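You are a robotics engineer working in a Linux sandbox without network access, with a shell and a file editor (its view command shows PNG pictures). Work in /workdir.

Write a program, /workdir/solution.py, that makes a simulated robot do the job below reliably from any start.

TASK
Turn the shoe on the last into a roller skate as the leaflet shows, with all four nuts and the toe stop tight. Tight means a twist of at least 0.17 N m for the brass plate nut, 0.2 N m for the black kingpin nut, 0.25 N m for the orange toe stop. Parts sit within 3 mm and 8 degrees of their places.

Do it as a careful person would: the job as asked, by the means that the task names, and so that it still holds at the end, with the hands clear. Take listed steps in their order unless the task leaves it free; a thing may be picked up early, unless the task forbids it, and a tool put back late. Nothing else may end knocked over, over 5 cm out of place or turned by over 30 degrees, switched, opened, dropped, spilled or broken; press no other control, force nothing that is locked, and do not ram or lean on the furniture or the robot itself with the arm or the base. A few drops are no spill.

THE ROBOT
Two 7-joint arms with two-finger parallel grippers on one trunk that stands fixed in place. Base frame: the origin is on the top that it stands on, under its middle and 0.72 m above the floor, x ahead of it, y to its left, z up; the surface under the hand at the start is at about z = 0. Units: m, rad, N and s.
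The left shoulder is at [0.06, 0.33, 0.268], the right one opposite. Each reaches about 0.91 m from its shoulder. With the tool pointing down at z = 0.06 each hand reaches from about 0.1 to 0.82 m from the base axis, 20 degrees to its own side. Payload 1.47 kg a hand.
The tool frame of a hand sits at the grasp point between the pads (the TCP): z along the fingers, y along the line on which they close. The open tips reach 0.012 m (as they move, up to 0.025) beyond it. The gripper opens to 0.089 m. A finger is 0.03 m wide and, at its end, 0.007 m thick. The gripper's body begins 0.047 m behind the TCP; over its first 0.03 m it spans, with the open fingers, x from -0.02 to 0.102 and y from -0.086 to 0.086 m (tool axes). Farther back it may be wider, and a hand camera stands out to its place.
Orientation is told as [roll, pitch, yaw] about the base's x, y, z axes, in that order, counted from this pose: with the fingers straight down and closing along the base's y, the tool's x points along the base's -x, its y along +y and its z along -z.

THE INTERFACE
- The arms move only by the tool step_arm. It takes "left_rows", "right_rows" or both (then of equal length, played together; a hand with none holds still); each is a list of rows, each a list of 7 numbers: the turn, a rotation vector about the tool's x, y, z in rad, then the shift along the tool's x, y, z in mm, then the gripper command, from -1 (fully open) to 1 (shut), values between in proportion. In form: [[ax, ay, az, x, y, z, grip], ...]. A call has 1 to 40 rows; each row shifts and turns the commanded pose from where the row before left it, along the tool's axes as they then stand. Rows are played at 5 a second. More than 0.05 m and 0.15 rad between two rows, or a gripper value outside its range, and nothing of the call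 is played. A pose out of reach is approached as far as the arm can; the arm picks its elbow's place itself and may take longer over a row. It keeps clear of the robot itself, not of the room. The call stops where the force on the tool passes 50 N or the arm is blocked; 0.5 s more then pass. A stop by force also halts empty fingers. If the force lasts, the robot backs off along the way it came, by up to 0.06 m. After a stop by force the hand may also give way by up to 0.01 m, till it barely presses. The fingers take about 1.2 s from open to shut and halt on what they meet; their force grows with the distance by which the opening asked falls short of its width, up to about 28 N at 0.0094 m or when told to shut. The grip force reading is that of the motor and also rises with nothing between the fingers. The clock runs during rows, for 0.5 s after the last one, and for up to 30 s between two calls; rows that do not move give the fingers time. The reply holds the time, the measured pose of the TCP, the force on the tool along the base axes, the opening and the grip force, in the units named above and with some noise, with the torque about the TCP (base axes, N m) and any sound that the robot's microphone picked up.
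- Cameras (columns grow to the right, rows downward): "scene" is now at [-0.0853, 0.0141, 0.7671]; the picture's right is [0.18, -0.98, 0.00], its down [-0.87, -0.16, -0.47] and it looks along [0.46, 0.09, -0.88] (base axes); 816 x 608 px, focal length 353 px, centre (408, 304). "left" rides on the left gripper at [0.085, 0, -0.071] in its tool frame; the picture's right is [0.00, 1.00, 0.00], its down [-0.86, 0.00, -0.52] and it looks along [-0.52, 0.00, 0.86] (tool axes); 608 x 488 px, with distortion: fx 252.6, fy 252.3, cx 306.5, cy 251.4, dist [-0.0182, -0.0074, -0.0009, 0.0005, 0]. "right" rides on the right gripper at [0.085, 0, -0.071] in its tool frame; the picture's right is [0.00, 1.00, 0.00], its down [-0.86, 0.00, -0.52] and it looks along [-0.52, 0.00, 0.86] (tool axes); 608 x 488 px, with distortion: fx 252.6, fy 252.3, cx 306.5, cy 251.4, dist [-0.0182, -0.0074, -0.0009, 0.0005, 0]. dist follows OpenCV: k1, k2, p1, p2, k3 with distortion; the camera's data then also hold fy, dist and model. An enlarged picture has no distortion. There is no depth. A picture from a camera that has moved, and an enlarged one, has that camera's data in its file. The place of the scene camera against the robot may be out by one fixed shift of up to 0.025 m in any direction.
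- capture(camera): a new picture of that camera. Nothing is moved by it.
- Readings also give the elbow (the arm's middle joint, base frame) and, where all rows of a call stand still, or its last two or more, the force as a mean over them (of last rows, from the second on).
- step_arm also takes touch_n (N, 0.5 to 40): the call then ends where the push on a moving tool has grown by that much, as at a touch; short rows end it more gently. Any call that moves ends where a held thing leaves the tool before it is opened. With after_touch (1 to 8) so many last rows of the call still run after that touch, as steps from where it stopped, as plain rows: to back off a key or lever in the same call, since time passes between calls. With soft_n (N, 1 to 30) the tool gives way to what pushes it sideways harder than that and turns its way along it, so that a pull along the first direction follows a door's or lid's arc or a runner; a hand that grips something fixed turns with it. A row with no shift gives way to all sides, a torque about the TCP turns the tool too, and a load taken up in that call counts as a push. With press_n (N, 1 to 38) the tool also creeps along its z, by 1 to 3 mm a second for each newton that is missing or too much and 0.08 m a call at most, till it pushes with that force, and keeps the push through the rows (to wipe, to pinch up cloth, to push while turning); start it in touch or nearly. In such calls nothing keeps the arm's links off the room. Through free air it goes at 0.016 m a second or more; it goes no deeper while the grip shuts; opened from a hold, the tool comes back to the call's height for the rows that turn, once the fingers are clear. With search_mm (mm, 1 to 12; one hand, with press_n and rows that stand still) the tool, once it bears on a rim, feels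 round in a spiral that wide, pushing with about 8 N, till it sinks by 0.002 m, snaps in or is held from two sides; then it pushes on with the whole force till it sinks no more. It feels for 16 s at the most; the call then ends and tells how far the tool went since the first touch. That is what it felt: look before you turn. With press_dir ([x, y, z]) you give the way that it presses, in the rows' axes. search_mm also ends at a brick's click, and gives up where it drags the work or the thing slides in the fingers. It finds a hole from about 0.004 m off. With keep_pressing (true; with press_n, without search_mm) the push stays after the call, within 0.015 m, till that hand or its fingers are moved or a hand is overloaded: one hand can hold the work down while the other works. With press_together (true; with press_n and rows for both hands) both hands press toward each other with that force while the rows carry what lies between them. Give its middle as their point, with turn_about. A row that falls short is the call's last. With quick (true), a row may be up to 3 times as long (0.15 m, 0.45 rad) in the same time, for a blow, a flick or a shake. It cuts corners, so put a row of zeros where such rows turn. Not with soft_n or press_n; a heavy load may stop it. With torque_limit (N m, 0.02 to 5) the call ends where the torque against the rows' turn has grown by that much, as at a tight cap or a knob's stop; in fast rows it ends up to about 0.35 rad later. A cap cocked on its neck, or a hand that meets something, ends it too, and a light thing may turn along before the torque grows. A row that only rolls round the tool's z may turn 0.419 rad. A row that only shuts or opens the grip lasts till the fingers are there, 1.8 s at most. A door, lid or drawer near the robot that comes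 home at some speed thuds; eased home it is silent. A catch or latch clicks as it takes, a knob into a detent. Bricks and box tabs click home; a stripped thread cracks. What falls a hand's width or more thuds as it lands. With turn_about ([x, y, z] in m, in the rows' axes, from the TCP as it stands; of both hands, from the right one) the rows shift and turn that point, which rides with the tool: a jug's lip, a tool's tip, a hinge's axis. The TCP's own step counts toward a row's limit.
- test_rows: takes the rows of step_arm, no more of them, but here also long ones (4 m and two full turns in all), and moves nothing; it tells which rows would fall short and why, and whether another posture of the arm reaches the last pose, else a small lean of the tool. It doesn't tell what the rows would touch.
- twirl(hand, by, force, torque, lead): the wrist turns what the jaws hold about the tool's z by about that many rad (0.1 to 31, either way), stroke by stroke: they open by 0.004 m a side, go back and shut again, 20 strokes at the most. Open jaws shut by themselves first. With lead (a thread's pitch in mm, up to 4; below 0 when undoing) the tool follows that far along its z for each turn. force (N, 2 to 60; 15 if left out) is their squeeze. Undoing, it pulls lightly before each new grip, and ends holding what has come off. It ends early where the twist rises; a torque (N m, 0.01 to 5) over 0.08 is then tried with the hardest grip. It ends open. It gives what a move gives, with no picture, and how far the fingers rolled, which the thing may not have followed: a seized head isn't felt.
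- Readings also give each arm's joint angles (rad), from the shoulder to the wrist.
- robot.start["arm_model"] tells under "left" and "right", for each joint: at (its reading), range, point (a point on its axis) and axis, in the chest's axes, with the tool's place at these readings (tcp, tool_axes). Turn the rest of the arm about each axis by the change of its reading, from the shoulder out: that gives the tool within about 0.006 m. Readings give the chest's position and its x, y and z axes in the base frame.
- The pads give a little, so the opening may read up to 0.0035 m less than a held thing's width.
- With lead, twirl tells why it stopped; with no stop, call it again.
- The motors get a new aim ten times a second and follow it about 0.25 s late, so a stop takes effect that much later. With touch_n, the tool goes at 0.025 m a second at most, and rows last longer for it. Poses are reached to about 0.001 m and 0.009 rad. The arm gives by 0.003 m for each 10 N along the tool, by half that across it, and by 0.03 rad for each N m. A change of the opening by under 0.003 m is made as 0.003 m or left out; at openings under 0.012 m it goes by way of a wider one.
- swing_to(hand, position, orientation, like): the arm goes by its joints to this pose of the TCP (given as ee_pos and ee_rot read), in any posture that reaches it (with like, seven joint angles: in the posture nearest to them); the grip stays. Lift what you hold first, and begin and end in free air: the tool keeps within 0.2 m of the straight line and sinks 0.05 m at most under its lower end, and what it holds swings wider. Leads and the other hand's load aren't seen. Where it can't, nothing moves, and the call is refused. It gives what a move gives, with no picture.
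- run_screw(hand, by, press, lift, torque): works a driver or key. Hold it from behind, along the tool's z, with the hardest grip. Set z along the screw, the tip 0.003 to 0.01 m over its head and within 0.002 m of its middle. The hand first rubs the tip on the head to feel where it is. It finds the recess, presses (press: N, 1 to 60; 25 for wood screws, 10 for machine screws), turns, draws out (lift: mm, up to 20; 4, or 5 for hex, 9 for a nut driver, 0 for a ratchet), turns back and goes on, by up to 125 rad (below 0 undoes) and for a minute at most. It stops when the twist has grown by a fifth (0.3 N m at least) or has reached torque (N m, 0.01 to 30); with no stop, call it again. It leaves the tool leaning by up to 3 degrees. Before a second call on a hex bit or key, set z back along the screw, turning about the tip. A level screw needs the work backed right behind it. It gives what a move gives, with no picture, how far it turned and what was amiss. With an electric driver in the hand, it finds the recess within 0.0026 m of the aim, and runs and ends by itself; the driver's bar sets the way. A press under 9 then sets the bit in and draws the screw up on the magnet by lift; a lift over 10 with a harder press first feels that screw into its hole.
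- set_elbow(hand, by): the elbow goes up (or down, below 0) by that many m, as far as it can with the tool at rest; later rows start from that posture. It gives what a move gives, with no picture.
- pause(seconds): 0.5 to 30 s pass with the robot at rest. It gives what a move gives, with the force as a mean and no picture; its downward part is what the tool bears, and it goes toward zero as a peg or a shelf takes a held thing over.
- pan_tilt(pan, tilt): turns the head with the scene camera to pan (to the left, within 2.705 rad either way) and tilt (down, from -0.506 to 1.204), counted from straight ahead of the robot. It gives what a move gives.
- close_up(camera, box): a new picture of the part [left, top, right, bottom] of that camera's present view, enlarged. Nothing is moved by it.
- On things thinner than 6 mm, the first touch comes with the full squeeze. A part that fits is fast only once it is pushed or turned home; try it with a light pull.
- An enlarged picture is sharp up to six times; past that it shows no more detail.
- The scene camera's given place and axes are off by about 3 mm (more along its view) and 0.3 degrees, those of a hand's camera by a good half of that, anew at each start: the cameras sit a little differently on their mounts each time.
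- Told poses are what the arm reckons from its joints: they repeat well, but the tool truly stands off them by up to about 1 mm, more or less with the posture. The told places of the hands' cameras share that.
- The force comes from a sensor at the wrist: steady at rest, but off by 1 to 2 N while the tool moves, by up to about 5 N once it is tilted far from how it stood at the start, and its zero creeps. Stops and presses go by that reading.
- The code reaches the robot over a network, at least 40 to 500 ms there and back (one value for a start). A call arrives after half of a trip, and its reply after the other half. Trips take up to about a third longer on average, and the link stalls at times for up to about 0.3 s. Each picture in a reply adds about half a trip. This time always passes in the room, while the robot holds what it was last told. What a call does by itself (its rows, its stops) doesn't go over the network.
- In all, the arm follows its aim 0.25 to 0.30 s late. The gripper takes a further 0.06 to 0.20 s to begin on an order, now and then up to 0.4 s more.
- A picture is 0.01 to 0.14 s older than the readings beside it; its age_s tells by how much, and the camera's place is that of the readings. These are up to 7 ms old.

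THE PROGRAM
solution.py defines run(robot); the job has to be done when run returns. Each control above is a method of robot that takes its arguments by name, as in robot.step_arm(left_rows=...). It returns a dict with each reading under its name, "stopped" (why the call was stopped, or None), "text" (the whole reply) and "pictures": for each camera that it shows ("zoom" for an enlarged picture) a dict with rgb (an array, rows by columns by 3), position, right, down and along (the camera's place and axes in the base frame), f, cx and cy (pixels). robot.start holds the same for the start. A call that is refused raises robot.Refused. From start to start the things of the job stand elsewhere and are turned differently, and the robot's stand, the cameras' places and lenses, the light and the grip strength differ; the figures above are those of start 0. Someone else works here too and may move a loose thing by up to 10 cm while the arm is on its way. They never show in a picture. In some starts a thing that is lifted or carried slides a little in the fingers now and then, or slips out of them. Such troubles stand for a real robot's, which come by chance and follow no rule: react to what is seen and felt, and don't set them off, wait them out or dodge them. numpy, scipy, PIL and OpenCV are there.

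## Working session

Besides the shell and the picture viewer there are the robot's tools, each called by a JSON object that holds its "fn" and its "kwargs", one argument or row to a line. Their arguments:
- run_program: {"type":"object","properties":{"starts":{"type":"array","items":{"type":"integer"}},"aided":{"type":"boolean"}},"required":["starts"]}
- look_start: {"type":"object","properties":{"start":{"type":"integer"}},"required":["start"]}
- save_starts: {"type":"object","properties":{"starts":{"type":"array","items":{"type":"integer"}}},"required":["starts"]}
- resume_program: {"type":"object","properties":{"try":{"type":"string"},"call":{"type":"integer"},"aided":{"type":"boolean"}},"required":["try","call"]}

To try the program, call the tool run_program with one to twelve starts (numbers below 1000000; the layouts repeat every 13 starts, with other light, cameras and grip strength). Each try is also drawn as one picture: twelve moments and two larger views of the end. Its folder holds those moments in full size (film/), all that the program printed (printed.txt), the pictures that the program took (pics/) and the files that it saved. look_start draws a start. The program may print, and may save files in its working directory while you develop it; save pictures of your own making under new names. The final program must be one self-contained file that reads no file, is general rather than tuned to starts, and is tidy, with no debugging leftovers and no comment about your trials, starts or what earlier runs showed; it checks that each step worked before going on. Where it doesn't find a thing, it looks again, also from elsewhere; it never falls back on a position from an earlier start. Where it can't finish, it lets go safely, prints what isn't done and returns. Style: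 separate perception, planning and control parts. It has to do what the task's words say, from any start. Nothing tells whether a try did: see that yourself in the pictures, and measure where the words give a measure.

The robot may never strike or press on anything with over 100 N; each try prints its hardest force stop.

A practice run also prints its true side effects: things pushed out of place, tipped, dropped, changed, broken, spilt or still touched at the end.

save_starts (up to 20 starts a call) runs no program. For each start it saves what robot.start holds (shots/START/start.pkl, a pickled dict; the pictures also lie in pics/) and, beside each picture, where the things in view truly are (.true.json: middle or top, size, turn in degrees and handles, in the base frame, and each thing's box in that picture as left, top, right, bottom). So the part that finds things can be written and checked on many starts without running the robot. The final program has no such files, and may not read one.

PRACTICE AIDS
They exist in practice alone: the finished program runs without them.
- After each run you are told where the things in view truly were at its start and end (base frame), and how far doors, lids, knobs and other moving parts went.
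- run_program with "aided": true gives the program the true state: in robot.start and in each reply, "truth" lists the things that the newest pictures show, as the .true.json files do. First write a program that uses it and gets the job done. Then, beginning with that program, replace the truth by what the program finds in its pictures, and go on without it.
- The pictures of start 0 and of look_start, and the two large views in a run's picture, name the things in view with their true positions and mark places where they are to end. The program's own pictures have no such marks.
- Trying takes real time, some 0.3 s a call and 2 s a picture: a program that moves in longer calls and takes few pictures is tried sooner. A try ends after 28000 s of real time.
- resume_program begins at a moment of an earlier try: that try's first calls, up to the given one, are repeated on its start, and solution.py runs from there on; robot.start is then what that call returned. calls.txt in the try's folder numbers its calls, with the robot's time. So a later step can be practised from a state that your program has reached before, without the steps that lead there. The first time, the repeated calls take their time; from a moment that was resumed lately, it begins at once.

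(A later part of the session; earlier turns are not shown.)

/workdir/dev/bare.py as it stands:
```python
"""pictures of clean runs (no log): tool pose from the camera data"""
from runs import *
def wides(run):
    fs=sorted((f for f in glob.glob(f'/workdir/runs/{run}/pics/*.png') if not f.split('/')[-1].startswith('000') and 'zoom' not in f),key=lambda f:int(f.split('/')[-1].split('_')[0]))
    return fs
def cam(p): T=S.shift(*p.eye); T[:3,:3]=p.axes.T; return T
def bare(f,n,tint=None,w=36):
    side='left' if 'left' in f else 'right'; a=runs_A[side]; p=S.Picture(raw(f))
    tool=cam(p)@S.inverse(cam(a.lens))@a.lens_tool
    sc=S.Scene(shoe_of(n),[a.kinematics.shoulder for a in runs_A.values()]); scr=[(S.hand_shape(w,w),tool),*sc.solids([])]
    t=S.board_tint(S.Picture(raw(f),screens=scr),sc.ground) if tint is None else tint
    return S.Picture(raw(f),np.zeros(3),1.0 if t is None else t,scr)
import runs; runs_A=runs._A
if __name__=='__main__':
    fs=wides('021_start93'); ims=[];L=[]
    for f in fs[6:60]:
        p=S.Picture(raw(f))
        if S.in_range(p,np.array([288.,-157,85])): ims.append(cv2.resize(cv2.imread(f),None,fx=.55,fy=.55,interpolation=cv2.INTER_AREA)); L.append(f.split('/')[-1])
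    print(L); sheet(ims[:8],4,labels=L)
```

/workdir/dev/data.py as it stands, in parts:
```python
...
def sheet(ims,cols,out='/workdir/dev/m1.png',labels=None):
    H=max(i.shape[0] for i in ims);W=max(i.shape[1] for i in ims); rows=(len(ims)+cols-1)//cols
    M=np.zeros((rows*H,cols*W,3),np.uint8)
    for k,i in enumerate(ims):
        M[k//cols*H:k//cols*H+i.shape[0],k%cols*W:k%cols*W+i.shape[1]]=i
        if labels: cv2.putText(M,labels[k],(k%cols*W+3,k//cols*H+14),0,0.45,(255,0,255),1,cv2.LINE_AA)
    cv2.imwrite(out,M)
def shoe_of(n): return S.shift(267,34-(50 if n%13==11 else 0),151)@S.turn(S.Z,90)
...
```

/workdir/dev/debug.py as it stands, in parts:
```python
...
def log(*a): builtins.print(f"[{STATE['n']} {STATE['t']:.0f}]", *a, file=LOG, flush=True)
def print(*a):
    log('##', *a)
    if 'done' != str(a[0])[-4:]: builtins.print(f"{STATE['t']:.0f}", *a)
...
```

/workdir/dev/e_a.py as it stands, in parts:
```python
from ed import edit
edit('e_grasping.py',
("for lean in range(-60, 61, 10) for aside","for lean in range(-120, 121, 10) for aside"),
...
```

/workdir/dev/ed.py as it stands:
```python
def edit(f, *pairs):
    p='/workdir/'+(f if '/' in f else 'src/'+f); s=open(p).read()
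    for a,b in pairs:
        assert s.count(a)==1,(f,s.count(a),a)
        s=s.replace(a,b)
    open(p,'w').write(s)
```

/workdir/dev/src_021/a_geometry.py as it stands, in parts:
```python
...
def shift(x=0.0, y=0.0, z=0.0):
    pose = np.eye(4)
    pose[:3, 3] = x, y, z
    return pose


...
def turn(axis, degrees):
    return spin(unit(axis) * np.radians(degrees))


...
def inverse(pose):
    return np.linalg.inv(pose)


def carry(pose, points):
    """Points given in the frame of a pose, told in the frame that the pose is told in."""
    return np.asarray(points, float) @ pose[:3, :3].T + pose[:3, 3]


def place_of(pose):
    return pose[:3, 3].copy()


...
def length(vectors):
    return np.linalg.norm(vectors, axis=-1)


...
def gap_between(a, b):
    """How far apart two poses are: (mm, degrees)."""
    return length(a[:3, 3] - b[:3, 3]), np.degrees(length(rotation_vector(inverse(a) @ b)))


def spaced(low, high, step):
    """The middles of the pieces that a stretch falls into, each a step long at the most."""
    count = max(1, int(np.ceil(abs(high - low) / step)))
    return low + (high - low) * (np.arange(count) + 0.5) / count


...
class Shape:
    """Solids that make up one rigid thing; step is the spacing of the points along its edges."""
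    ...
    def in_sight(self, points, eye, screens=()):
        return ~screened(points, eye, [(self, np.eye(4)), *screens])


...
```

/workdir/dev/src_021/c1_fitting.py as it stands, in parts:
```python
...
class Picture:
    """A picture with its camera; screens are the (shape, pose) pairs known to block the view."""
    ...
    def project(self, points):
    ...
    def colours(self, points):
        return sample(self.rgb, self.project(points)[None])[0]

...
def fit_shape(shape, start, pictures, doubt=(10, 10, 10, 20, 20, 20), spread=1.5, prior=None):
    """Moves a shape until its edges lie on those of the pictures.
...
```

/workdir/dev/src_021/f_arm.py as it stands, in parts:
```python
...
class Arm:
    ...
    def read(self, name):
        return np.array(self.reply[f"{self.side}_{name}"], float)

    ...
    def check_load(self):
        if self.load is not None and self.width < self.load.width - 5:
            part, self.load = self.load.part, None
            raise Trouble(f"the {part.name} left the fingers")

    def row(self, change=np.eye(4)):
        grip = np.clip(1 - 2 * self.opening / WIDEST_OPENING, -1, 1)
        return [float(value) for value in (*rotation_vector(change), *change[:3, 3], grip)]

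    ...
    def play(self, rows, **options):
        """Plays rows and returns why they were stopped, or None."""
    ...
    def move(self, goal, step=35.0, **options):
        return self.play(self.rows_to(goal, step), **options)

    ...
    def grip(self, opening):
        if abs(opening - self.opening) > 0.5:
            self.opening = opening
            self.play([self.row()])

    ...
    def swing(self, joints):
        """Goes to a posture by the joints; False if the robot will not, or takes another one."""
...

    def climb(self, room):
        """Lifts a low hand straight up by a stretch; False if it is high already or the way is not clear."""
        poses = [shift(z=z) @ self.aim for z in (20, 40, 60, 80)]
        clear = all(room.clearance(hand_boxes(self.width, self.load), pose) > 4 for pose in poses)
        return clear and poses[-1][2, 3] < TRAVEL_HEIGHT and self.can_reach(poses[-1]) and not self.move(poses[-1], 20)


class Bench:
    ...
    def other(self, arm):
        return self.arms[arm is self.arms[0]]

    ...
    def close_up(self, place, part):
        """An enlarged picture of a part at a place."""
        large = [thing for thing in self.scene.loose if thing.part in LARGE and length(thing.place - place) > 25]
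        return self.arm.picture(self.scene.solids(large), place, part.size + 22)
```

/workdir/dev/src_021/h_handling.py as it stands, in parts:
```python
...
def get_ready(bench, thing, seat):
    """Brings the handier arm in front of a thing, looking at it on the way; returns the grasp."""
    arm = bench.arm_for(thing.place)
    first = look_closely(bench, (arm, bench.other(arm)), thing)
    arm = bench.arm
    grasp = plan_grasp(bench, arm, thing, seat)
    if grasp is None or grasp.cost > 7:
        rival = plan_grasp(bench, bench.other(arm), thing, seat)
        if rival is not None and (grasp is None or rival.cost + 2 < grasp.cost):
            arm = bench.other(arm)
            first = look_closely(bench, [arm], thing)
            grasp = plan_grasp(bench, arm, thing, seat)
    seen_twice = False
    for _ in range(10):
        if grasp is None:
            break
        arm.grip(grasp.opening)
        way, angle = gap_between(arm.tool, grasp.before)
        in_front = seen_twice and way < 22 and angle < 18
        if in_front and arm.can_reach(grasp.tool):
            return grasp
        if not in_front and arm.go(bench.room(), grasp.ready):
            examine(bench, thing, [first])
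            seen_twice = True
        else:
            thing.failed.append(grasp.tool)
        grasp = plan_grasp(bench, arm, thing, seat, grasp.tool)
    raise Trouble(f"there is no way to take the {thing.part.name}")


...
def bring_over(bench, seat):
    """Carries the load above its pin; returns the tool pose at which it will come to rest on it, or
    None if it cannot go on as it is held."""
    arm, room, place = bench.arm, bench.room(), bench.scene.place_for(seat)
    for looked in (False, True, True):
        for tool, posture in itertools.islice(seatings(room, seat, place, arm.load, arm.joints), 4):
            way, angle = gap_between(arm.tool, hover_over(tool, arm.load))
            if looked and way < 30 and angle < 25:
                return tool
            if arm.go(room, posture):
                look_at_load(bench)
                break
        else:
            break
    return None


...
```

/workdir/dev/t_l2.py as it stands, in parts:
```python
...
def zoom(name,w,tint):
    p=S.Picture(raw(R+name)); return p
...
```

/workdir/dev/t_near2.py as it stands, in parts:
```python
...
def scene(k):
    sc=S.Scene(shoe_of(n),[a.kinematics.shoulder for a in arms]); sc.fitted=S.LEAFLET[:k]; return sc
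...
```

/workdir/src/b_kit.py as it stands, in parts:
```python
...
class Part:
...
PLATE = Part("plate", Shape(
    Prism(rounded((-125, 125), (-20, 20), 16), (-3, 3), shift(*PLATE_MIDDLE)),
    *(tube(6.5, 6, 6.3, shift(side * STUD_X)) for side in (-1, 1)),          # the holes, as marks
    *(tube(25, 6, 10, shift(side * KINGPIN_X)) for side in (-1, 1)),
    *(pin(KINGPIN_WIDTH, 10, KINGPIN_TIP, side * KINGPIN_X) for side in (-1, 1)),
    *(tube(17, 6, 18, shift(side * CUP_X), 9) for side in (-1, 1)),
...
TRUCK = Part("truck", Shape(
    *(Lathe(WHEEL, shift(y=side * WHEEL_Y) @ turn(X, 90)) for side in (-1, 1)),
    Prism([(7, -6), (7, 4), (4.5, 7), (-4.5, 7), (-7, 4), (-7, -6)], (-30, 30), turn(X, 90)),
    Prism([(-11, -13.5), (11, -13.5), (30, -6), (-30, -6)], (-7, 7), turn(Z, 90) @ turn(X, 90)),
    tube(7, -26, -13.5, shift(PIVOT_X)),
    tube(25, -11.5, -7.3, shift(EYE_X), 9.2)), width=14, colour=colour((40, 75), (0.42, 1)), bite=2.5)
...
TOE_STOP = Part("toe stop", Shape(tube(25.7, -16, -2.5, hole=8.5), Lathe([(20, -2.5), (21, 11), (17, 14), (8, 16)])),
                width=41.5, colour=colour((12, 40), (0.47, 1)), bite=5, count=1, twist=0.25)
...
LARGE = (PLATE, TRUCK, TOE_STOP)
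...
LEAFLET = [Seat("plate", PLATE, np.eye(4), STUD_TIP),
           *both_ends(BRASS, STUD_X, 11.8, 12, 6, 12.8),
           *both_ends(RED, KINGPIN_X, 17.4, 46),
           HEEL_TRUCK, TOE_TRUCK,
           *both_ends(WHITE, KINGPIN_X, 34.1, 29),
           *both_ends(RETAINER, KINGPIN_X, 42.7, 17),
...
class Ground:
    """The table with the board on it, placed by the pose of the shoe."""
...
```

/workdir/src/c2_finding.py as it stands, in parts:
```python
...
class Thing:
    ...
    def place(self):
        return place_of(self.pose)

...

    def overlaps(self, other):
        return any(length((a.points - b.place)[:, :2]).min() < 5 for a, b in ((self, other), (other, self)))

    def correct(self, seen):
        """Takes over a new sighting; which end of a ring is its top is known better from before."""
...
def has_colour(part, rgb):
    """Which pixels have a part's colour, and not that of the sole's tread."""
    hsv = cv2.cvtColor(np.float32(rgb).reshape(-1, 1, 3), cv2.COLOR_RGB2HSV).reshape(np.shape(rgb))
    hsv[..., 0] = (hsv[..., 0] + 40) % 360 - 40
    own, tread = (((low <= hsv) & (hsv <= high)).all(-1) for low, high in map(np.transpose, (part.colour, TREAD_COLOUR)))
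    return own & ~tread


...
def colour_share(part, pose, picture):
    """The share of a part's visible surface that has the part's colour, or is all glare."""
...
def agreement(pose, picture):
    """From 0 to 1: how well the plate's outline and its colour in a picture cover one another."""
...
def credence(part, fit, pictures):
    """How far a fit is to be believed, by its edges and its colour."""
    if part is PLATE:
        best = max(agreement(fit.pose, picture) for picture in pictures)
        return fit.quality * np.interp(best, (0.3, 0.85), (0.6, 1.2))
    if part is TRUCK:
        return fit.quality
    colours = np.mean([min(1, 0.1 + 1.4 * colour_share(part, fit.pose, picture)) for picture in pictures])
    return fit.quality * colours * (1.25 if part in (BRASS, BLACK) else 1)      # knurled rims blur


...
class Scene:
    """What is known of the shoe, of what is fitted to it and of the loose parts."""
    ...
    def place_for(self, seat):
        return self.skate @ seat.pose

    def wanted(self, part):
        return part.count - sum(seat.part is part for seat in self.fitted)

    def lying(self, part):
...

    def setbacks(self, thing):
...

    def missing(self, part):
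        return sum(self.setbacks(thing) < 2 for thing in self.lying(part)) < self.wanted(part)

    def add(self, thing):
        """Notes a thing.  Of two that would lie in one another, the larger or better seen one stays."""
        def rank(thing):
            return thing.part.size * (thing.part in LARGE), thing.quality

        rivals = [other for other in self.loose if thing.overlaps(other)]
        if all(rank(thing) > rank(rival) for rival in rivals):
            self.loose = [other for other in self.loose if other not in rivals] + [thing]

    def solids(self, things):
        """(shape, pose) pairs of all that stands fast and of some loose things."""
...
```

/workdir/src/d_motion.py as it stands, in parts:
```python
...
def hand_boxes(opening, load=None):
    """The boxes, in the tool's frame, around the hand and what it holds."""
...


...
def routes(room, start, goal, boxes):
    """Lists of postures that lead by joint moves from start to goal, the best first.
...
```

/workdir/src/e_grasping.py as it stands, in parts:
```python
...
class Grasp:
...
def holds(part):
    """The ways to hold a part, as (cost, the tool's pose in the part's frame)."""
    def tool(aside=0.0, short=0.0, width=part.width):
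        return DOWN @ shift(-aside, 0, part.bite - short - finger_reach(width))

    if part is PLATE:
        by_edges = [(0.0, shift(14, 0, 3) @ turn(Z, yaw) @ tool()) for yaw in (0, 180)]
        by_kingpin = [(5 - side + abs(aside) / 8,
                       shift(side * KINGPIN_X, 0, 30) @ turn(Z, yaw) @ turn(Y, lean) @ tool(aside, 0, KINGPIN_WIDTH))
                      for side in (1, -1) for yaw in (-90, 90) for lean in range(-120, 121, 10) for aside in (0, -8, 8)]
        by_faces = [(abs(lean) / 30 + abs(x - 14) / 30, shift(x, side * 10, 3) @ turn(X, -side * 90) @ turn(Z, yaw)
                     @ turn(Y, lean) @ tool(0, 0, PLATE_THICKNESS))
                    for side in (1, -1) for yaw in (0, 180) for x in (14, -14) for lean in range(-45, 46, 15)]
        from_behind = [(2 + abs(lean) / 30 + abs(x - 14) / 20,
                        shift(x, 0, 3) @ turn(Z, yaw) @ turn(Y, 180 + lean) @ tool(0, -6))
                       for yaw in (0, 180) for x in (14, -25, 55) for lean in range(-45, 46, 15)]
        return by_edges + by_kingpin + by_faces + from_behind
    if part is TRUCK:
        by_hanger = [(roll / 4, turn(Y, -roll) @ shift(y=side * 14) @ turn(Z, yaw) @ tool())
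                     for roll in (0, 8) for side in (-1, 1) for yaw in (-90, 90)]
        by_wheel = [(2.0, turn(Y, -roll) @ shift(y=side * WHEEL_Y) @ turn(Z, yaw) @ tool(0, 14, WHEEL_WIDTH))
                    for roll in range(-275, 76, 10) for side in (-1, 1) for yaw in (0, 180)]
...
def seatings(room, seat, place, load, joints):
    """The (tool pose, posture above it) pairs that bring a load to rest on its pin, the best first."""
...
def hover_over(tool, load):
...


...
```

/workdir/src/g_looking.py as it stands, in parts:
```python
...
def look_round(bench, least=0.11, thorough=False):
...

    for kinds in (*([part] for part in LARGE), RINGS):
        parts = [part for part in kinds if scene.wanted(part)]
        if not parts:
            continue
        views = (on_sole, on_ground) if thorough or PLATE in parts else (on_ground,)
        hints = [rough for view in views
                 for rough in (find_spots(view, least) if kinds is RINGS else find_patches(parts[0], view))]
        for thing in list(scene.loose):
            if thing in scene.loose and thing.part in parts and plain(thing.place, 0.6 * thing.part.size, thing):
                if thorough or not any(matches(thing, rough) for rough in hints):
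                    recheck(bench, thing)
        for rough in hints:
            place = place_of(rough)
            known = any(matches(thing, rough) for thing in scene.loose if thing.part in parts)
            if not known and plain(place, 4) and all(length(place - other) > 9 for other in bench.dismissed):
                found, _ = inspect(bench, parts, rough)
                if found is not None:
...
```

```bash
cd /workdir; grep -E "^\[(11[5-9]|12[01]) " runs/024_start19/log.txt | cut -c1-230; grep -E "> truck" runs/024_start19/log.txt | head -3 | cut -c1-170; grep -E "^\[1(2[0-9]|3[0-3]|5[0-9]|6[0-4]) " runs/024_start22/log.txt | cut -c1-150 | grep -v close_up; sed -n 110,200p src/b_kit.py
```

```text
[115 189]   . swing r 0  [ 379.3 -167.8  158.5] [35. 11. 52.] F [ 0.1 -1.3  1.6] Tz -0.11 w 17.9 j7 2.38 
[116 189]   . close_up [95, 0, 608, 411]
[116 189] identify 1 at [ 295.7 -147.    56.7] x2 -> plate [ 296.3 -147.    59.1] tilt 124 hd 53 q 0.43 ERR [ 0.2 -0.4  2.5] true tilt 124 yaw 52.0 cpu 3.6
[116 189] best_grasp R plate c 14.0 at [ 324.4 -144.7   80.5] tilt 37 lean 90 held [14.   3.  32.4] op 18 cpu 0.2
[118 194]   . step_ r 3  [ 349.1 -154.3  116.5] [35. 12. 53.] F [ 0.4 -1.1  1.8] Tz -0.09 w 17.9 j7 2.38 
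[119 196]   . step_ r 4 tou7 [ 332.4 -147.3   92. ] [35. 12. 53.] F [ 0.1 -1.2  1.8] Tz -0.1 w 17.9 j7 2.37 
[120 198]   . step_ r 5 tou4 [ 328.  -145.6   85.8] [35. 12. 53.] F [-0.4 -0.4  2.7] Tz -0.1 w 17.7 j7 2.37 STOP 5 (right hand): touch; the 
[121 199]   . step_ r 5  [ 380.  -166.3  161.3] [34. 12. 53.] F [ 0.5 -1.4  2.2] Tz -0.1 w 17.9 j7 2.4 
[121 199] ## plate: the fingers met something on their way to the plate
[36 47] identify 1 at [ 254.9 -183.    20. ] x1 -> truck [ 271.9 -175.9   38.1] tilt 1 hd -90 q 0.69 ERR [-0.1  0.1 -0.1] true tilt 0 yaw 90.0 cpu 2.0
[49 68] identify 1 at [ 261.2 -408.2   20. ] x1 -> truck [ 256.8 -399.4   29.9] tilt 33 hd -75 q 0.65 ERR [ 0.9 -0.4  0.2] true tilt 33 yaw 106.0 cpu 2.0
[205 323] identify 1 at [ 256.8 -399.4   29.9] x1 -> truck [ 256.5 -398.4   30.2] tilt 34 hd -74 q 0.69 ERR [0.6 0.6 0.4] true tilt 33 yaw 106.0 cpu 1.6
[120 184]   . step_ r 5 tou11 [372.7 -95.  111.9] [ -0. -43. 162.] F [ 0.2 -0.9 -2.8] Tz -0.13 w 7.4 j7 0.48 
[121 189]   . step_ r 10 tou11 [372.2 -95.1 201.9] [ -0. -43. 162.] F [-0.2 -0.8 -3.2] Tz -0.12 w 7.4 j7 0.57 
[122 189]   . step_ r 1  [372.  -95.1 201.5] [ -0. -43. 162.] F [-0.3 -1.  -3. ] Tz -0.14 w 7.4 j7 0.57 
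[123 191]   . swing r 0  [ 314.7 -137.4  319.7] [   0.   -0. -176.] F [-0.4 -0.5 -2.3] Tz 0.0 w 7.4 j7 0.56 
[124 196]   . swing r 0  [412.4   8.1 134.3] [ 0. 35. -0.] F [ 0.1 -0.3 -2.8] Tz -0.06 w 7.4 j7 -2.62 
[126 198]   . step_ r 5 tou7 [412.7   7.3  89.2] [ 0. 35. -0.] F [ 0.2 -0.6 -1.6] Tz 0.0 w 7.4 j7 -2.66 
[127 200]   . step_ r 6 tou4 [413.4   7.1  77.5] [ 0. 35. -0.] F [ 0.1 -0.1 -2.3] Tz -0.03 w 7.4 j7 -2.66 STOP 6 (right hand): touch; the 
[128 201]   . step_ r 1  [412.7   8.2  78. ] [ 0. 35. -0.] F [ 0.2 -0.2 -0.3] Tz -0.03 w 19.9 j7 -2.66 
[129 202]   . step_ r 4  [441.1   7.9 118.8] [ 0. 35. -0.] F [ 0.2 -0.3  0. ] Tz -0.04 w 19.9 j7 -2.64 
[130 204]   . swing r 0  [443.6  76.  171.2] [ 0.  0. 20.] F [-0.3  0.1  0.2] Tz 0.0 w 19.9 j7 -2.66 
[131 204]   . capture 
[132 204] identify 1 at [412.8  65.2  32.4] x1 -> None cpu 3.2
[133 204] identify 1 at [389.    6.9  20. ] x1 -> plate [358.2  55.1  24.4] tilt 3 hd -56 q 0.91 ERR [-0.8 -0.4 -0.7] true tilt 3 yaw -56.0 cpu 2.6
[133 204] ## plate: the plate is no longer where it was seen
[150 247]   . step_ r 3  [392.9   6.2 136.6] [  -2.   -3. -146.] F [-0.3  0.1 -2.5] Tz 0.0 w 7.4 j7 0.15 
[151 249]   . step_ r 5 tou11 [392.8   6.4 146.1] [  -2.   -3. -146.] F [ 0.1  0.2 -2.2] Tz -0.05 w 7.4 j7 0.16 
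[152 252]   . step_ r 8 tou11 [393.    6.1 226.6] [  -2.   -3. -146.] F [-0.5  0.2 -2.1] Tz 0.0 w 7.4 j7 0.16 
[153 253]   . step_ r 1  [393.    6.1 226.6] [  -2.   -3. -146.] F [-0.2  0.2 -2.3] Tz 0.0 w 7.4 j7 0.16 
[154 254]   . swing r 0  [393.7   6.3 319.9] [   0.   -0. -144.] F [-0.3 -0.4 -2. ] Tz -0.01 w 7.4 j7 0.16 
[155 256]   . swing r 0  [412.1   7.7 134.1] [  -0.    0. -180.] F [-0.1 -0.1 -2.5] Tz 0.0 w 7.4 j7 0.77 
[157 258]   . step_ r 5 tou7 [411.7   7.6  88. ] [   0.    0. -180.] F [-0.3 -0.2 -2.1] Tz 0.0 w 7.4 j7 0.78 
[158 261]   . step_ r 6 tou4 [411.8   7.7  74.3] [   0.    0. -180.] F [ 0.   0.  -2.1] Tz 0.0 w 7.4 j7 0.78 STOP 6 (right hand): touch; the 
[159 262]   . step_ r 1  [411.9   7.8  74.3] [  0.   0. 180.] F [-0.1 -0.1  0.2] Tz 0.0 w 19.9 j7 0.79 
[160 263]   . step_ r 4  [411.7   7.8 123.7] [  0.   0. 180.] F [-0.5 -0.2 -0.2] Tz -0.01 w 19.9 j7 0.78 
[161 264]   . swing r 0  [380.8  54.8 160.3] [  -0.    0. -160.] F [0.1 0.2 0. ] Tz 0.0 w 19.9 j7 0.53 
[162 264]   . capture 
[163 264] identify 6 at [439.  156.9  20. ] x1 -> None cpu 0.3
[164 264] identify 1 at [411.3  65.7  21.2] x1 -> None cpu 3.0
[164 264] ## plate: the plate is no longer where it was seen


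HEEL_TRUCK, TOE_TRUCK = both_ends(TRUCK, KINGPIN_X + EYE_X, 36, 33)
LEAFLET = [Seat("plate", PLATE, np.eye(4), STUD_TIP),
           *both_ends(BRASS, STUD_X, 11.8, 12, 6, 12.8),
           *both_ends(RED, KINGPIN_X, 17.4, 46),
           HEEL_TRUCK, TOE_TRUCK,
           *both_ends(WHITE, KINGPIN_X, 34.1, 29),
           *both_ends(RETAINER, KINGPIN_X, 42.7, 17),
           *both_ends(BLACK, KINGPIN_X, 51.7, 11.5, 8, 49),
           Seat("green spacer", GREEN, shift(TOE_X, 0, 10.8), 21),
           Seat("toe stop", TOE_STOP, shift(TOE_X, 0, 31.5), 11.5, 6, 38)]

STUDS = Shape(*(pin(6, 0, STUD_TIP, side * STUD_X) for side in (-1, 1)), step=1.0)
SOLE_RIM = np.array([(-125, 0), (-121, -15), (-108, -29), (-90, -37), (-10, -37), (10, -39), (50, -48),
                     (80, -49), (110, -46), (135, -35), (149, -20), (153, -6), (147, 10), (128, 33),
                     (110, 45), (75, 50), (0, 42), (-90, 37), (-108, 29), (-121, 15)])
SOLE = Shape(Prism(SOLE_RIM, (-1, 0)), step=5.0)
FLOOR = BOARD_TOP - SOLE_TOP                             # the board's top in the shoe's frame
SHOE = Shape(Prism(SOLE_RIM * (1.05, 1.14), (-62, 0)), Prism(SOLE_RIM * (0.97, 0.9), (-88, -62)),
             Prism(rounded((-112, 85), (-34, 34), 30), (FLOOR, -88)),
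             Prism(rounded((-101, 101), (-63, 63), 22), (FLOOR, FLOOR + 12)), step=3.5)
PEGS = [(-234.5, -5), (-344.5, -5)]
BATTENS = shift(10.5, -145, FLOOR + 10)                  # the middle between their tops
RESTS = [*(Box((x - 5, x + 5), (-170, -120), (FLOOR, FLOOR + 10)) for x in (-84.5, 105.5)),    # battens
         *(Box((x - 8, x + 8), (-37, -3), (FLOOR, FLOOR + 7.5)) for x in (335, 397))]          # blocks
STANDS = Shape(*RESTS, *(tube(diameter, FLOOR, FLOOR + height, shift(*peg))
                         for peg in PEGS for diameter, height in ((16, 14.5), (7.5, 26))))
SOLE_DECK, PLATE_DECK = Box((-125, 153), (-42, 42), (-1, 0)), Box((-102, 147), (-20, 20), (0, 6))
FOOT_DECK = Box((-94, 94), (-56, 56), (FLOOR, FLOOR + 12))                               # of the last
BOARD = Box(BOARD_X, BOARD_Y, (TABLE_TOP - SOLE_TOP, FLOOR))
BOARD_COLOUR = np.array([122.0, 131.0, 127.0])
TREAD_COLOUR = colour((30, 46), (0.19, 0.33), (0, 999))


class Ground:
    """The table with the board on it, placed by the pose of the shoe."""

    def __init__(self, shoe, plated=False):
        self.shoe, self.back = shoe, inverse(shoe)
        self.rests = [*RESTS, FOOT_DECK, SOLE_DECK, *[PLATE_DECK] * plated]

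    def over(self, box, points, margin=0.0):
        local = carry(self.back, points)[..., :2]
        return ((local > box.low[:2] - margin) & (local < box.high[:2] + margin)).all(-1)

    def level(self, points, margin=0.0, bare=False):
        """The height of the top under each point; a bare one is that of the board or the table."""
        levels = np.full(points.shape[:-1], TABLE_TOP)
        for box in [BOARD] if bare else [BOARD, *self.rests]:
            top = SOLE_TOP + box.high[2]
            levels = np.maximum(levels, top * (self.over(box, points, margin) & (points[..., 2] > top - 50)))
        return levels

    def outward(self, place):
        """The level direction from the board to a place at or beyond its rim."""
        local = carry(self.back, place)
        return self.shoe[:3, :3] @ unit((local - np.clip(local, BOARD.low + 15, BOARD.high - 15)) * (1, 1, 0))

    def gap(self, shape, pose):
        """How far a shape could sink from a pose."""
        points = carry(pose, shape.skin)
        return (points[:, 2] - self.level(points, -1.5)).min()


CAMERA_PLACE = np.array([85.0, 0.0, -71.0])              # in the tool's frame
WIDEST_OPENING = 89.0


def finger_reach(opening):
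    """How far the fingertips stand out beyond the TCP."""
    return np.sqrt(55.0 ** 2 - (opening / 2 - 9) ** 2) - 30.3


@lru_cache(maxsize=None)
def hand_shape(narrow, wide):
    """The room that the hand takes while its opening goes from narrow to wide."""
    tip, root, inner, outer = finger_reach(narrow), finger_reach(wide), narrow / 2, wide / 2
    finger = [((-15.5, 15.5), (inner, outer + 7), (root - 38, tip)),
              ((-8.5, 8.5), (inner, outer + 14), (root - 38, tip - 9)),
              ((-14.5, 14.5), (inner, outer + 16.5), (root - 44, tip - 38)),
              ((-14.5, 14.5), (min(inner, 15), outer + 22), (root - 49, tip - 44)),
              ((-14.5, 14.5), (min(inner, 10), outer + 34), (-47, tip - 49)),
              ((-8.0, 8.0), (inner, min(outer + 53, 87)), (-90, tip - 59))]
    body = [((-23, 31), (-53, 53), (-90, -46)), ((-38, 38), (-53, 53), (-155, -90)),
            ((-56, -23), (-19, 19), (-122, -78)), ((73, 111), (-22, 22), (-101, -62)),
            ((31, 80), (-8, 8), (-128, -85)), ((-42, 42), (-42, 42), (-290, -155))]
    return Shape(*(Box(x, np.multiply(y, side), z) for x, y, z in finger for side in (-1, 1)),
                 *(Box(*limits) for limits in body))
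```

```bash
cd /workdir/dev; cat > t_v.py <<'EOF'
from bare import *
ims=[];L=[]
for n,c,skip in ((19,(326,-146,50),0),(21,(323,-139,60),0),(18,(265,-336,30),0)):
    fs=sorted((f for f in glob.glob(f'/workdir/runs/024_start{n}/pics/*zoom.png')),key=lambda f:int(f.split('/')[-1].split('_')[0]))
    got=[f for f in fs if int(f.split('/')[-1].split('_')[0])>95 for p in [S.Picture(raw(f))] if p.focal[0]<420 and S.length(p.project(np.array(c,float))-p.size/2)<110]
    for f in got[1:3] if n!=19 else got[:2]: ims.append(cv2.resize(cv2.imread(f),(400,320),interpolation=cv2.INTER_AREA)); L.append(f'{n} '+f.split('/')[-1])
sheet(ims,3,labels=L)
EOF
python3 t_v.py
```

```text
(no output)
```

View /workdir/dev/m1.png

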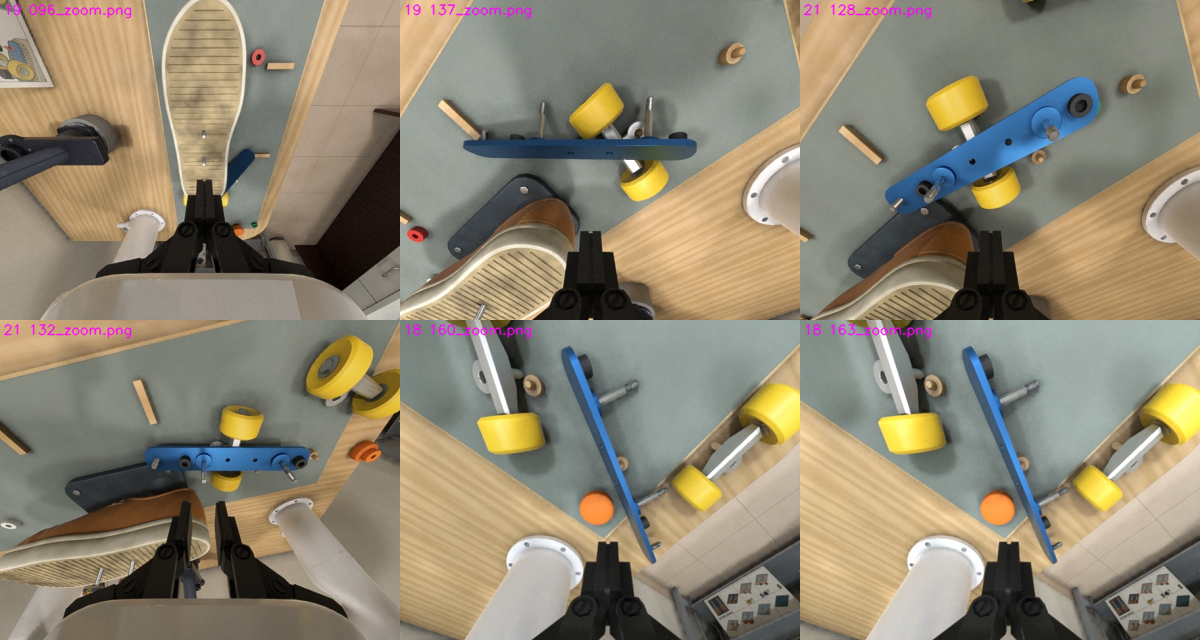

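```bash
cd /workdir/dev; export OMP_NUM_THREADS=1; cat > t_l3.py <<'EOF'
from bare import *
import re
for n,pics,P,tilt in ((18,('160_zoom','163_zoom','166_zoom'),(262.7,-300.6,32),0),(19,('137_zoom','140_zoom'),(295.7,-147,56.7),0),(21,('128_zoom','132_zoom'),(317,-165.6,46),0)):
    R=f'/workdir/runs/024_start{n}/pics/'
    g=S.Ground(shoe_of(n)); sc=S.Scene(shoe_of(n),[a.kinematics.shoulder for a in runs_A.values()])
    w=bare(wides(f'024_start{n}')[3],n)
    for nm in pics:
        if not os.path.exists(R+nm+'.png'): continue
        p=S.Picture(raw(R+nm+'.png'),np.zeros(3),w.tint,sc.solids([]))
        hd={18:-117,19:52,21:80}[n]; roll={18:108,19:124,21:0}[n]
        best=None
        for s in (1,-1):
            T=S.shift(*P)@S.turn(S.Z,hd)@S.turn(S.X,s*roll)
            for pitch in (-8,0,8):
                f=S.fit_shape(S.PLATE.shape,T@S.turn(S.inverse(T)[:3,:3]@(S.turn(S.Z,hd)[:3,1]),pitch),[p],(4,4,4,15,15,15),3)
                if best is None or f.quality>best.quality: best=f
        T=best.pose
        slab=S.Part('s',S.Shape(S.PLATE.shape.solids[0]),40,S.PLATE.colour,2)
        print(n,nm,S.place_of(T),'q %.2f agree %.2f share %.2f slab %.2f'%(best.quality,S.agreement(T,p),S.colour_share(S.PLATE,T,p),S.colour_share(slab,T,p)))
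EOF
python3 t_l3.py
```

```text
18 160_zoom [ 262.4 -300.1   34.9] q 0.71 agree 0.35 share 0.35 slab 0.40
18 163_zoom [ 262.5 -300.    34.6] q 0.72 agree 0.36 share 0.36 slab 0.41
19 137_zoom [ 295.  -147.1   58. ] q 0.67 agree 0.57 share 0.57 slab 0.65
21 128_zoom [ 315.6 -166.3   47.2] q 0.73 agree 0.81 share 0.81 slab 0.82
21 132_zoom [ 317.4 -167.3   48.3] q 0.67 agree 0.82 share 0.82 slab 0.84
```

```bash
cd /workdir/dev; export OMP_NUM_THREADS=1; cat >> t_l3.py <<'EOF'
        pts=slab.shape.skin; pts=pts[slab.shape.in_sight(pts,S.carry(S.inverse(T),p.eye))]; c=p.colours(S.carry(T,pts)); hsv=cv2.cvtColor(np.float32(c)[:,None],cv2.COLOR_RGB2HSV)[:,0]
        ok=S.has_colour(S.PLATE,c); print('   ',len(pts),'ok',np.percentile(hsv[ok],[10,50,90],axis=0).T.round(2).tolist(),'\n    bad',np.percentile(hsv[~ok],[10,30,50,70,90],axis=0).T.round(2).tolist())
EOF
python3 t_l3.py | head -9
```

```text
18 160_zoom [ 262.4 -300.1   34.9] q 0.71 agree 0.35 share 0.35 slab 0.40
    897 ok [[212.86, 214.24, 216.21], [0.39, 0.48, 0.7], [99.76, 120.3, 189.19]] 
    bad [[20.07, 30.93, 213.65, 217.89, 225.3], [0.07, 0.16, 0.22, 0.29, 0.36], [89.48, 102.03, 108.58, 116.23, 139.03]]
18 163_zoom [ 262.5 -300.    34.6] q 0.72 agree 0.36 share 0.36 slab 0.41
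    897 ok [[213.26, 214.3, 216.21], [0.39, 0.5, 0.69], [109.14, 131.4, 202.43]] 
    bad [[19.98, 31.29, 213.48, 217.52, 227.52], [0.07, 0.17, 0.22, 0.29, 0.36], [98.22, 110.72, 117.39, 125.16, 150.03]]
19 137_zoom [ 295.  -147.1   58. ] q 0.67 agree 0.57 share 0.57 slab 0.65
    897 ok [[210.24, 212.27, 214.1], [0.45, 0.53, 0.68], [67.46, 88.74, 104.34]] 
    bad [[107.51, 172.9, 201.7, 206.78, 211.21], [0.11, 0.17, 0.2, 0.25, 0.34], [73.82, 83.33, 88.59, 101.09, 125.38]]
```

```bash
cd /workdir/dev; export OMP_NUM_THREADS=1; cat > e1.py <<'EOF'
from ed import edit
edit('c2_finding.py',
('(0.3, 0.85), (0.6, 1.2)','(0.15, 0.85), (0.6, 1.2)'),
('''    def overlaps(self, other):
''','''    def overlaps(self, other):
        if {self.part, other.part} in ({PLATE, TRUCK}, {PLATE, TOE_STOP}):          # the plate may lie across them
            return False
'''),
('''        return sum(self.setbacks(thing) < 2 for thing in self.lying(part)) < self.wanted(part)
''','''        return sum(part is PLATE or self.setbacks(thing) < 2 for thing in self.lying(part)) < self.wanted(part)
'''),
('''            self.loose = [other for other in self.loose if other not in rivals] + [thing]
''','''            thing.failed += [tool for rival in rivals for tool in rival.failed]
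            self.loose = [other for other in self.loose if other not in rivals] + [thing]
'''))
edit('e_grasping.py',
('''        by_edges = [(0.0, shift(14, 0, 3) @ turn(Z, yaw) @ tool()) for yaw in (0, 180)]
        by_kingpin = [(5 - side + abs(aside) / 8,
''','''        by_edges = [(cost, shift(x, 0, 3) @ turn(Z, yaw) @ tool())
                    for x, cost in ((14, 0.0), (36, 2.0), (-8, 3.0)) for yaw in (0, 180)]
        by_kingpin = [(5 - side + abs(aside) / 8 + (abs(lean) > 20) * (8 - 3 * side),       # it swivels on a level pin
'''),
('''                    for side in (1, -1) for yaw in (0, 180) for x in (14, -14) for lean in range(-45, 46, 15)]
''','''                    for side in (1, -1) for yaw in (0, 180) for x in (14, -14, 27, -27) for lean in range(-45, 46, 15)
                    if abs(x) < 20 or abs(lean) < 20]
'''))
edit('f_arm.py',
('''        large = [thing for thing in self.scene.loose if thing.part in LARGE and length(thing.place - place) > 25]
''','''        large = [thing for thing in self.scene.loose
                 if thing.part in LARGE and (length(thing.place - place) > 25 or part in LARGE and thing.part is not part)]
'''))
edit('g_looking.py',
('''        for thing in list(scene.loose):
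            if thing in scene.loose and thing.part in parts''','''        covered = parts[0] in (TRUCK, TOE_STOP) and scene.wanted(PLATE)            # the plate may have fallen on it
        for thing in [] if covered else list(scene.loose):
            if thing in scene.loose and thing.part in parts'''))
edit('h_handling.py',
('''        thing.failed.append(grasp.tool)
        arm.move(grasp.before, 20)
''','''        thing.failed += [grasp.tool, grasp.tool @ turn(Z, 180)]
        arm.move(grasp.before, 20)
'''))
EOF
python3 e1.py; ../dev/build.sh; cat t_pchain.py
```

```text
2228 solution.py
from t_chain import *
import multiprocessing as mp
def roll(T): return np.degrees(np.arctan2(T[2,1],T[2,2]))
def pchain(n,pose):
    part,seat=S.PLATE,S.LEAFLET[0]
    sc=S.Scene(shoe_of(n),[a.kinematics.shoulder for a in arms])
    sc.loose=[S.Thing(getattr(S,k),T,q) for k,T,q in P[n] if k!='PLATE']
    out=[]; t0=time.time()
    for i in range(5):
        th=S.Thing(part,pose); best=None
        for a in sorted(arms,key=lambda a:abs(a.kinematics.shoulder[1]-th.place[1])):
            room=S.Room(a.kinematics,sc.ground,sc.solids(sc.loose)+[(arms[a is arms[0]].parked,np.eye(4))])
            g=S.best_grasp(room,th,seat,sc.place_for(seat),a.parking)
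            if g is not None and (best is None or g.cost+2<best[0].cost): best=g,room,a
            if g is not None and g.cost<7: break
        if best is None: out.append('NONE'); break
        g,room,a=best
        out.append(f"[{roll(pose):.0f}] {a.side[0]} c{g.cost:.1f} tilt{S.tilt_of(g.tool@S.DOWN):.0f} w{g.load.width:.0f}")
        if next(S.seatings(room,seat,sc.place_for(seat),g.load,a.parking),None): out.append('direct'); break
        p=next(S.put_downs(room,g.load,th.place),None)
        if p is None: out.append('STUCK'); break
        pose=p[0]@g.load.pose; r=roll(pose); out[-1]+=f' let{r:.0f}@{pose[0,3]:.0f},{pose[1,3]:.0f}'
        pose=pose@S.turn(S.X,(0 if abs(r)<70 else 112*np.sign(r))-r)
        pose=S.shift(z=-sc.ground.gap(part.shape,pose))@pose
    return ' > '.join(out)+f' {time.time()-t0:.0f}s'
def one(a): return f'{a[0]} {a[2]} '+pchain(*a[:2])
if __name__=='__main__':
    x=S.unit(np.array([.11,.72,.69])); z=np.array([.66,.46,-.59]); z=S.unit(z-x*(x@z)); T=np.eye(4); T[:3,:3]=np.c_[x,np.cross(z,x),z]; T[:3,3]=np.array([287.7,-156.5,85])-T[:3,:3]@(22.5,0,28.5)
    jobs=[(15,T,'93')]
    g=S.Ground(shoe_of(13))
    for n in (13,16):
      for at,yaw,pitch,r in (((400,40),90,0,112),((400,40),90,0,-112),((400,40),-80,0,180),((380,50),180,35,0),((380,50),180,35,180),((380,50),170,35,90),((380,0),150,30,-130),((270,250),-90,38,20),((270,250),-90,38,160)):
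        pose=S.shift(*at,100)@S.turn(S.Z,yaw)@S.turn(S.Y,-pitch)@S.turn(S.X,r)@S.shift(-22.5); pts=S.carry(pose,S.PLATE.shape.skin)
        pose=S.shift(z=(11-pts[:,2].min()) if pitch else -g.gap(S.PLATE.shape,pose))@pose
        jobs.append((n,pose,(at,yaw,pitch,r)))
    with mp.Pool(2) as p:
        for r in p.imap(one,jobs): print(r,flush=True)
```

```bash
cd /workdir/dev; export OMP_NUM_THREADS=1; cat >> t_l3.py <<'EOF'
        import pickle; D=globals().setdefault('D',{}); D.setdefault(n,T); pickle.dump(D,open('plates.pkl','wb'))
EOF
python3 t_l3.py >/dev/null; python3 - <<'EOF'
s=open('t_pchain.py').read()
s=s.replace("    g=S.Ground(shoe_of(13))\n","    jobs+=[(n,T,'024') for n,T in pickle.load(open('plates.pkl','rb')).items()]+[(22,S.shift(310.5,-134.5,31)@S.turn(S.Z,71)@S.turn(S.X,s*108),'024') for s in (1,-1)]\n    g=S.Ground(shoe_of(13))\n")
s=s.replace("w{g.load.width:.0f}\")","w{g.load.width:.0f} x{S.inverse(g.load.pose)[0,3]:.0f}\")")
open('t_pchain.py','w').write(s)
EOF
time python3 t_pchain.py | cut -c1-230
```

```text
15 93 [144] r c15.4 tilt65 w6 x14 let42@392,-264 > [0] r c1.3 tilt0 w40 x14 > direct 1s
18 024 [-107] r c14.2 tilt17 w6 x-27 let-42@412,22 > [-0] l c0.5 tilt0 w40 x14 > direct 1s
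19 024 [125] r c17.5 tilt44 w6 x33 let42@412,67 > [-0] l c0.5 tilt0 w40 x14 > direct 1s
21 024 [1] r c10.7 tilt14 w8 x58 let0@412,22 > [0] l c0.5 tilt0 w40 x14 > direct 1s
22 024 [108] r c14.2 tilt23 w6 x21 let108@412,22 > [112] l c13.4 tilt22 w6 x14 let42@412,67 > [0] l c0.5 tilt0 w40 x14 > direct 1s
22 024 NONE 1s
13 ((400, 40), 90, 0, 112) [112] l c13.4 tilt22 w6 x14 let42@412,67 > [0] l c0.5 tilt0 w40 x14 > direct 0s
13 ((400, 40), 90, 0, -112) [-112] l c26.0 tilt8 w8 x58 let-108@392,304 > [-112] l c13.2 tilt22 w6 x14 let-42@412,22 > [-0] l c0.5 tilt0 w40 x14 > direct 1s
13 ((400, 40), -80, 0, 180) [180] l c23.1 tilt0 w40 x14 let140@392,304 > [112] l c13.2 tilt22 w6 x14 let42@412,67 > [0] l c0.5 tilt0 w40 x14 > direct 1s
13 ((380, 50), 180, 35, 0) [0] l c1.6 tilt35 w40 x14 > direct 0s
13 ((380, 50), 180, 35, 180) [180] l c24.2 tilt35 w40 x14 let140@392,304 > [112] l c13.2 tilt22 w6 x14 let42@412,67 > [0] l c0.5 tilt0 w40 x14 > direct 1s
13 ((380, 50), 170, 35, 90) [90] l c12.7 tilt35 w6 x14 let42@412,67 > [0] l c0.5 tilt0 w40 x14 > direct 0s
13 ((380, 0), 150, 30, -130) [-130] r c14.8 tilt48 w6 x14 let-42@412,22 > [-0] l c0.5 tilt0 w40 x14 > direct 0s
13 ((270, 250), -90, 38, 20) [20] l c12.7 tilt39 w8 x58 let-0@412,67 > [-0] l c0.5 tilt0 w40 x14 > direct 1s
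13 ((270, 250), -90, 38, 160) [160] l c25.0 tilt42 w40 x14 let140@392,304 > [112] l c13.2 tilt22 w6 x14 let42@412,67 > [0] l c0.5 tilt0 w40 x14 > direct 1s
16 ((400, 40), 90, 0, 112) [112] l c13.4 tilt22 w6 x14 let42@412,67 > [0] l c0.5 tilt0 w40 x14 > direct 0s
16 ((400, 40), 90, 0, -112) [-112] l c26.0 tilt8 w8 x58 let-108@332,274 > [-112] l c13.2 tilt22 w6 x14 let-42@412,22 > [-0] l c0.5 tilt0 w40 x14 > direct 1s
16 ((400, 40), -80, 0, 180) [180] l c23.1 tilt0 w40 x14 let-140@272,274 > [-112] l c14.9 tilt37 w6 x25 let-42@412,22 > [-0] l c0.5 tilt0 w40 x14 > direct 1s
16 ((380, 50), 180, 35, 0) [0] l c1.6 tilt35 w40 x14 > direct 0s
16 ((380, 50), 180, 35, 180) [180] l c24.2 tilt35 w40 x14 let165@332,274 > [112] l c13.2 tilt22 w6 x14 let42@412,67 > [0] l c0.5 tilt0 w40 x14 > direct 1s
16 ((380, 50), 170, 35, 90) [90] l c12.7 tilt35 w6 x14 let42@412,67 > [0] l c0.5 tilt0 w40 x14 > direct 0s
16 ((380, 0), 150, 30, -130) [-130] r c14.8 tilt48 w6 x14 let-42@412,22 > [-0] l c0.5 tilt0 w40 x14 > direct 0s
16 ((270, 250), -90, 38, 20) [20] l c12.7 tilt39 w8 x58 let-0@412,67 > [-0] l c0.5 tilt0 w40 x14 > direct 1s
16 ((270, 250), -90, 38, 160) [160] l c25.0 tilt42 w40 x14 let165@332,274 > [112] l c13.2 tilt22 w6 x14 let42@412,67 > [0] l c0.5 tilt0 w40 x14 > direct 1s
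real	0m8.734s
user	0m16.723s
sys	0m0.057s
```

```bash
cd /workdir/dev; export OMP_NUM_THREADS=1; cat > e1.py <<'EOF'
from ed import edit
edit('e_grasping.py',
('abs(lean) / 30 + abs(x - 14) / 30, shift(x, side * 10, 3)','abs(lean) / 30 + abs(x - 20) / 12, shift(x, side * 10, 3)'))
edit('f_arm.py',
('''    def climb(self, room):
        """Lifts a low hand straight up by a stretch; False if it is high already or the way is not clear."""
        poses = [shift(z=z) @ self.aim for z in (20, 40, 60, 80)]
''','''    def climb(self, room, height=80):
        """Lifts a low hand straight up; False if it is high already or the way is not clear."""
        poses = [shift(z=z) @ self.aim for z in spaced(20, height, 20)]
'''))
edit('h_handling.py',
('''            way, angle = gap_between(arm.tool, hover_over(tool, arm.load))
            if looked and way < 30 and angle < 25:
                return tool
''','''            hover = hover_over(tool, arm.load)
            way, angle = gap_between(arm.tool, hover)
            if looked and way < 30 and angle < 25:
                return tool
            if seat.part is PLATE and hover[2, 3] > arm.aim[2, 3] + 40:         # it is not to be swung over the parts
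                arm.climb(room, hover[2, 3] - arm.aim[2, 3])
'''))
EOF
python3 e1.py; grep -n -A3 "^def spaced" ../src/a_geometry.py; cat > x_drop5.py <<'EOF'


# DEV ONLY: the plate alone, dropped once somewhere on its way
del LEAFLET[1:]
STATE['limit'] = 560
DROP = dict(done=False)
_bring_over = bring_over
def bring_over(bench, seat):
    arm, room = bench.arm, bench.room()
    rng = np.random.default_rng(int(abs(np.sum(bench.robot.start['pictures']['scene']['rgb'], dtype=np.int64)) % 100000))
    first = next(seatings(room, seat, bench.scene.place_for(seat), arm.load, arm.joints), None)
    stop = [t.place[:2] for t in bench.scene.lying(TOE_STOP)] or [np.zeros(2)]
    old = min(length(stop[0] - p) for p in ((215, -321), (388, -346), (241, -436), (347, -161))) < 4 and not any(length(t.place[:2] - (201, -200)) < 12 and length(stop[0] - (388, -340)) < 4 for t in bench.scene.lying(TRUCK))
    if first is not None and not DROP['done']:
        DROP['done'] = True
        if old:
            route = next(routes(room, arm.joints, first[1], hand_boxes(arm.width, arm.load)), None)
            u = rng.uniform(max(0.5, len(route) - 1.3), len(route) - 0.1); k = int(u)
            for via in route[:k]: arm.swing(via)
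            if k < len(route): arm.swing(arm.joints + (u - k) * (route[k] - arm.joints))
            arm.move(shift(0, rng.uniform(-60, 30)) @ arm.aim @ turn(Y, rng.uniform(-18, 18)))
            load, arm.load = arm.load, None
            log('## FORCED DROP old', place_of(arm.tool @ load.pose))
            arm.grip(load.width + 14)
        else:
            hover = hover_over(first[0], arm.load); u = rng.uniform(-0.25, 0.75)
            arm.climb(room, (hover[2, 3] - arm.aim[2, 3]) * min(1, 1 + u))
            way = (hover - arm.aim)[:3, 3] * (1, 1, 0)
            if u > 0: arm.move(shift(*(u * way)) @ arm.aim @ turn(Y, rng.uniform(-10, 10)), 25)
            load, arm.load = arm.load, None
            log('## FORCED DROP new', round(u, 2), place_of(arm.tool @ load.pose))
            arm.opening = load.width + 14
            arm.move(shift(*(0.2 * way * (u > 0))) @ arm.aim, 8); arm.play([arm.row()])
        arm.grip(0); arm.load = load
        arm.check_load(); log('## (it stayed)')
    return _bring_over(bench, seat)
EOF
../dev/build.sh dev/debug.py dev/x_drop5.py
```

```text
109:def spaced(low, high, step):
110-    """The middles of the pieces that a stretch falls into, each a step long at the most."""
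111-    count = max(1, int(np.ceil(abs(high - low) / step)))
112-    return low + (high - low) * (np.arange(count) + 0.5) / count
2330 solution.py
```

```bash
cd /workdir/dev; cat > e1.py <<'EOF'
from ed import edit
edit('f_arm.py',('for z in spaced(20, height, 20)]','for z in np.linspace(20, height, int(height / 20))]'))
EOF
python3 e1.py; ../dev/build.sh dev/debug.py dev/x_drop5.py
```

```text
2330 solution.py
```

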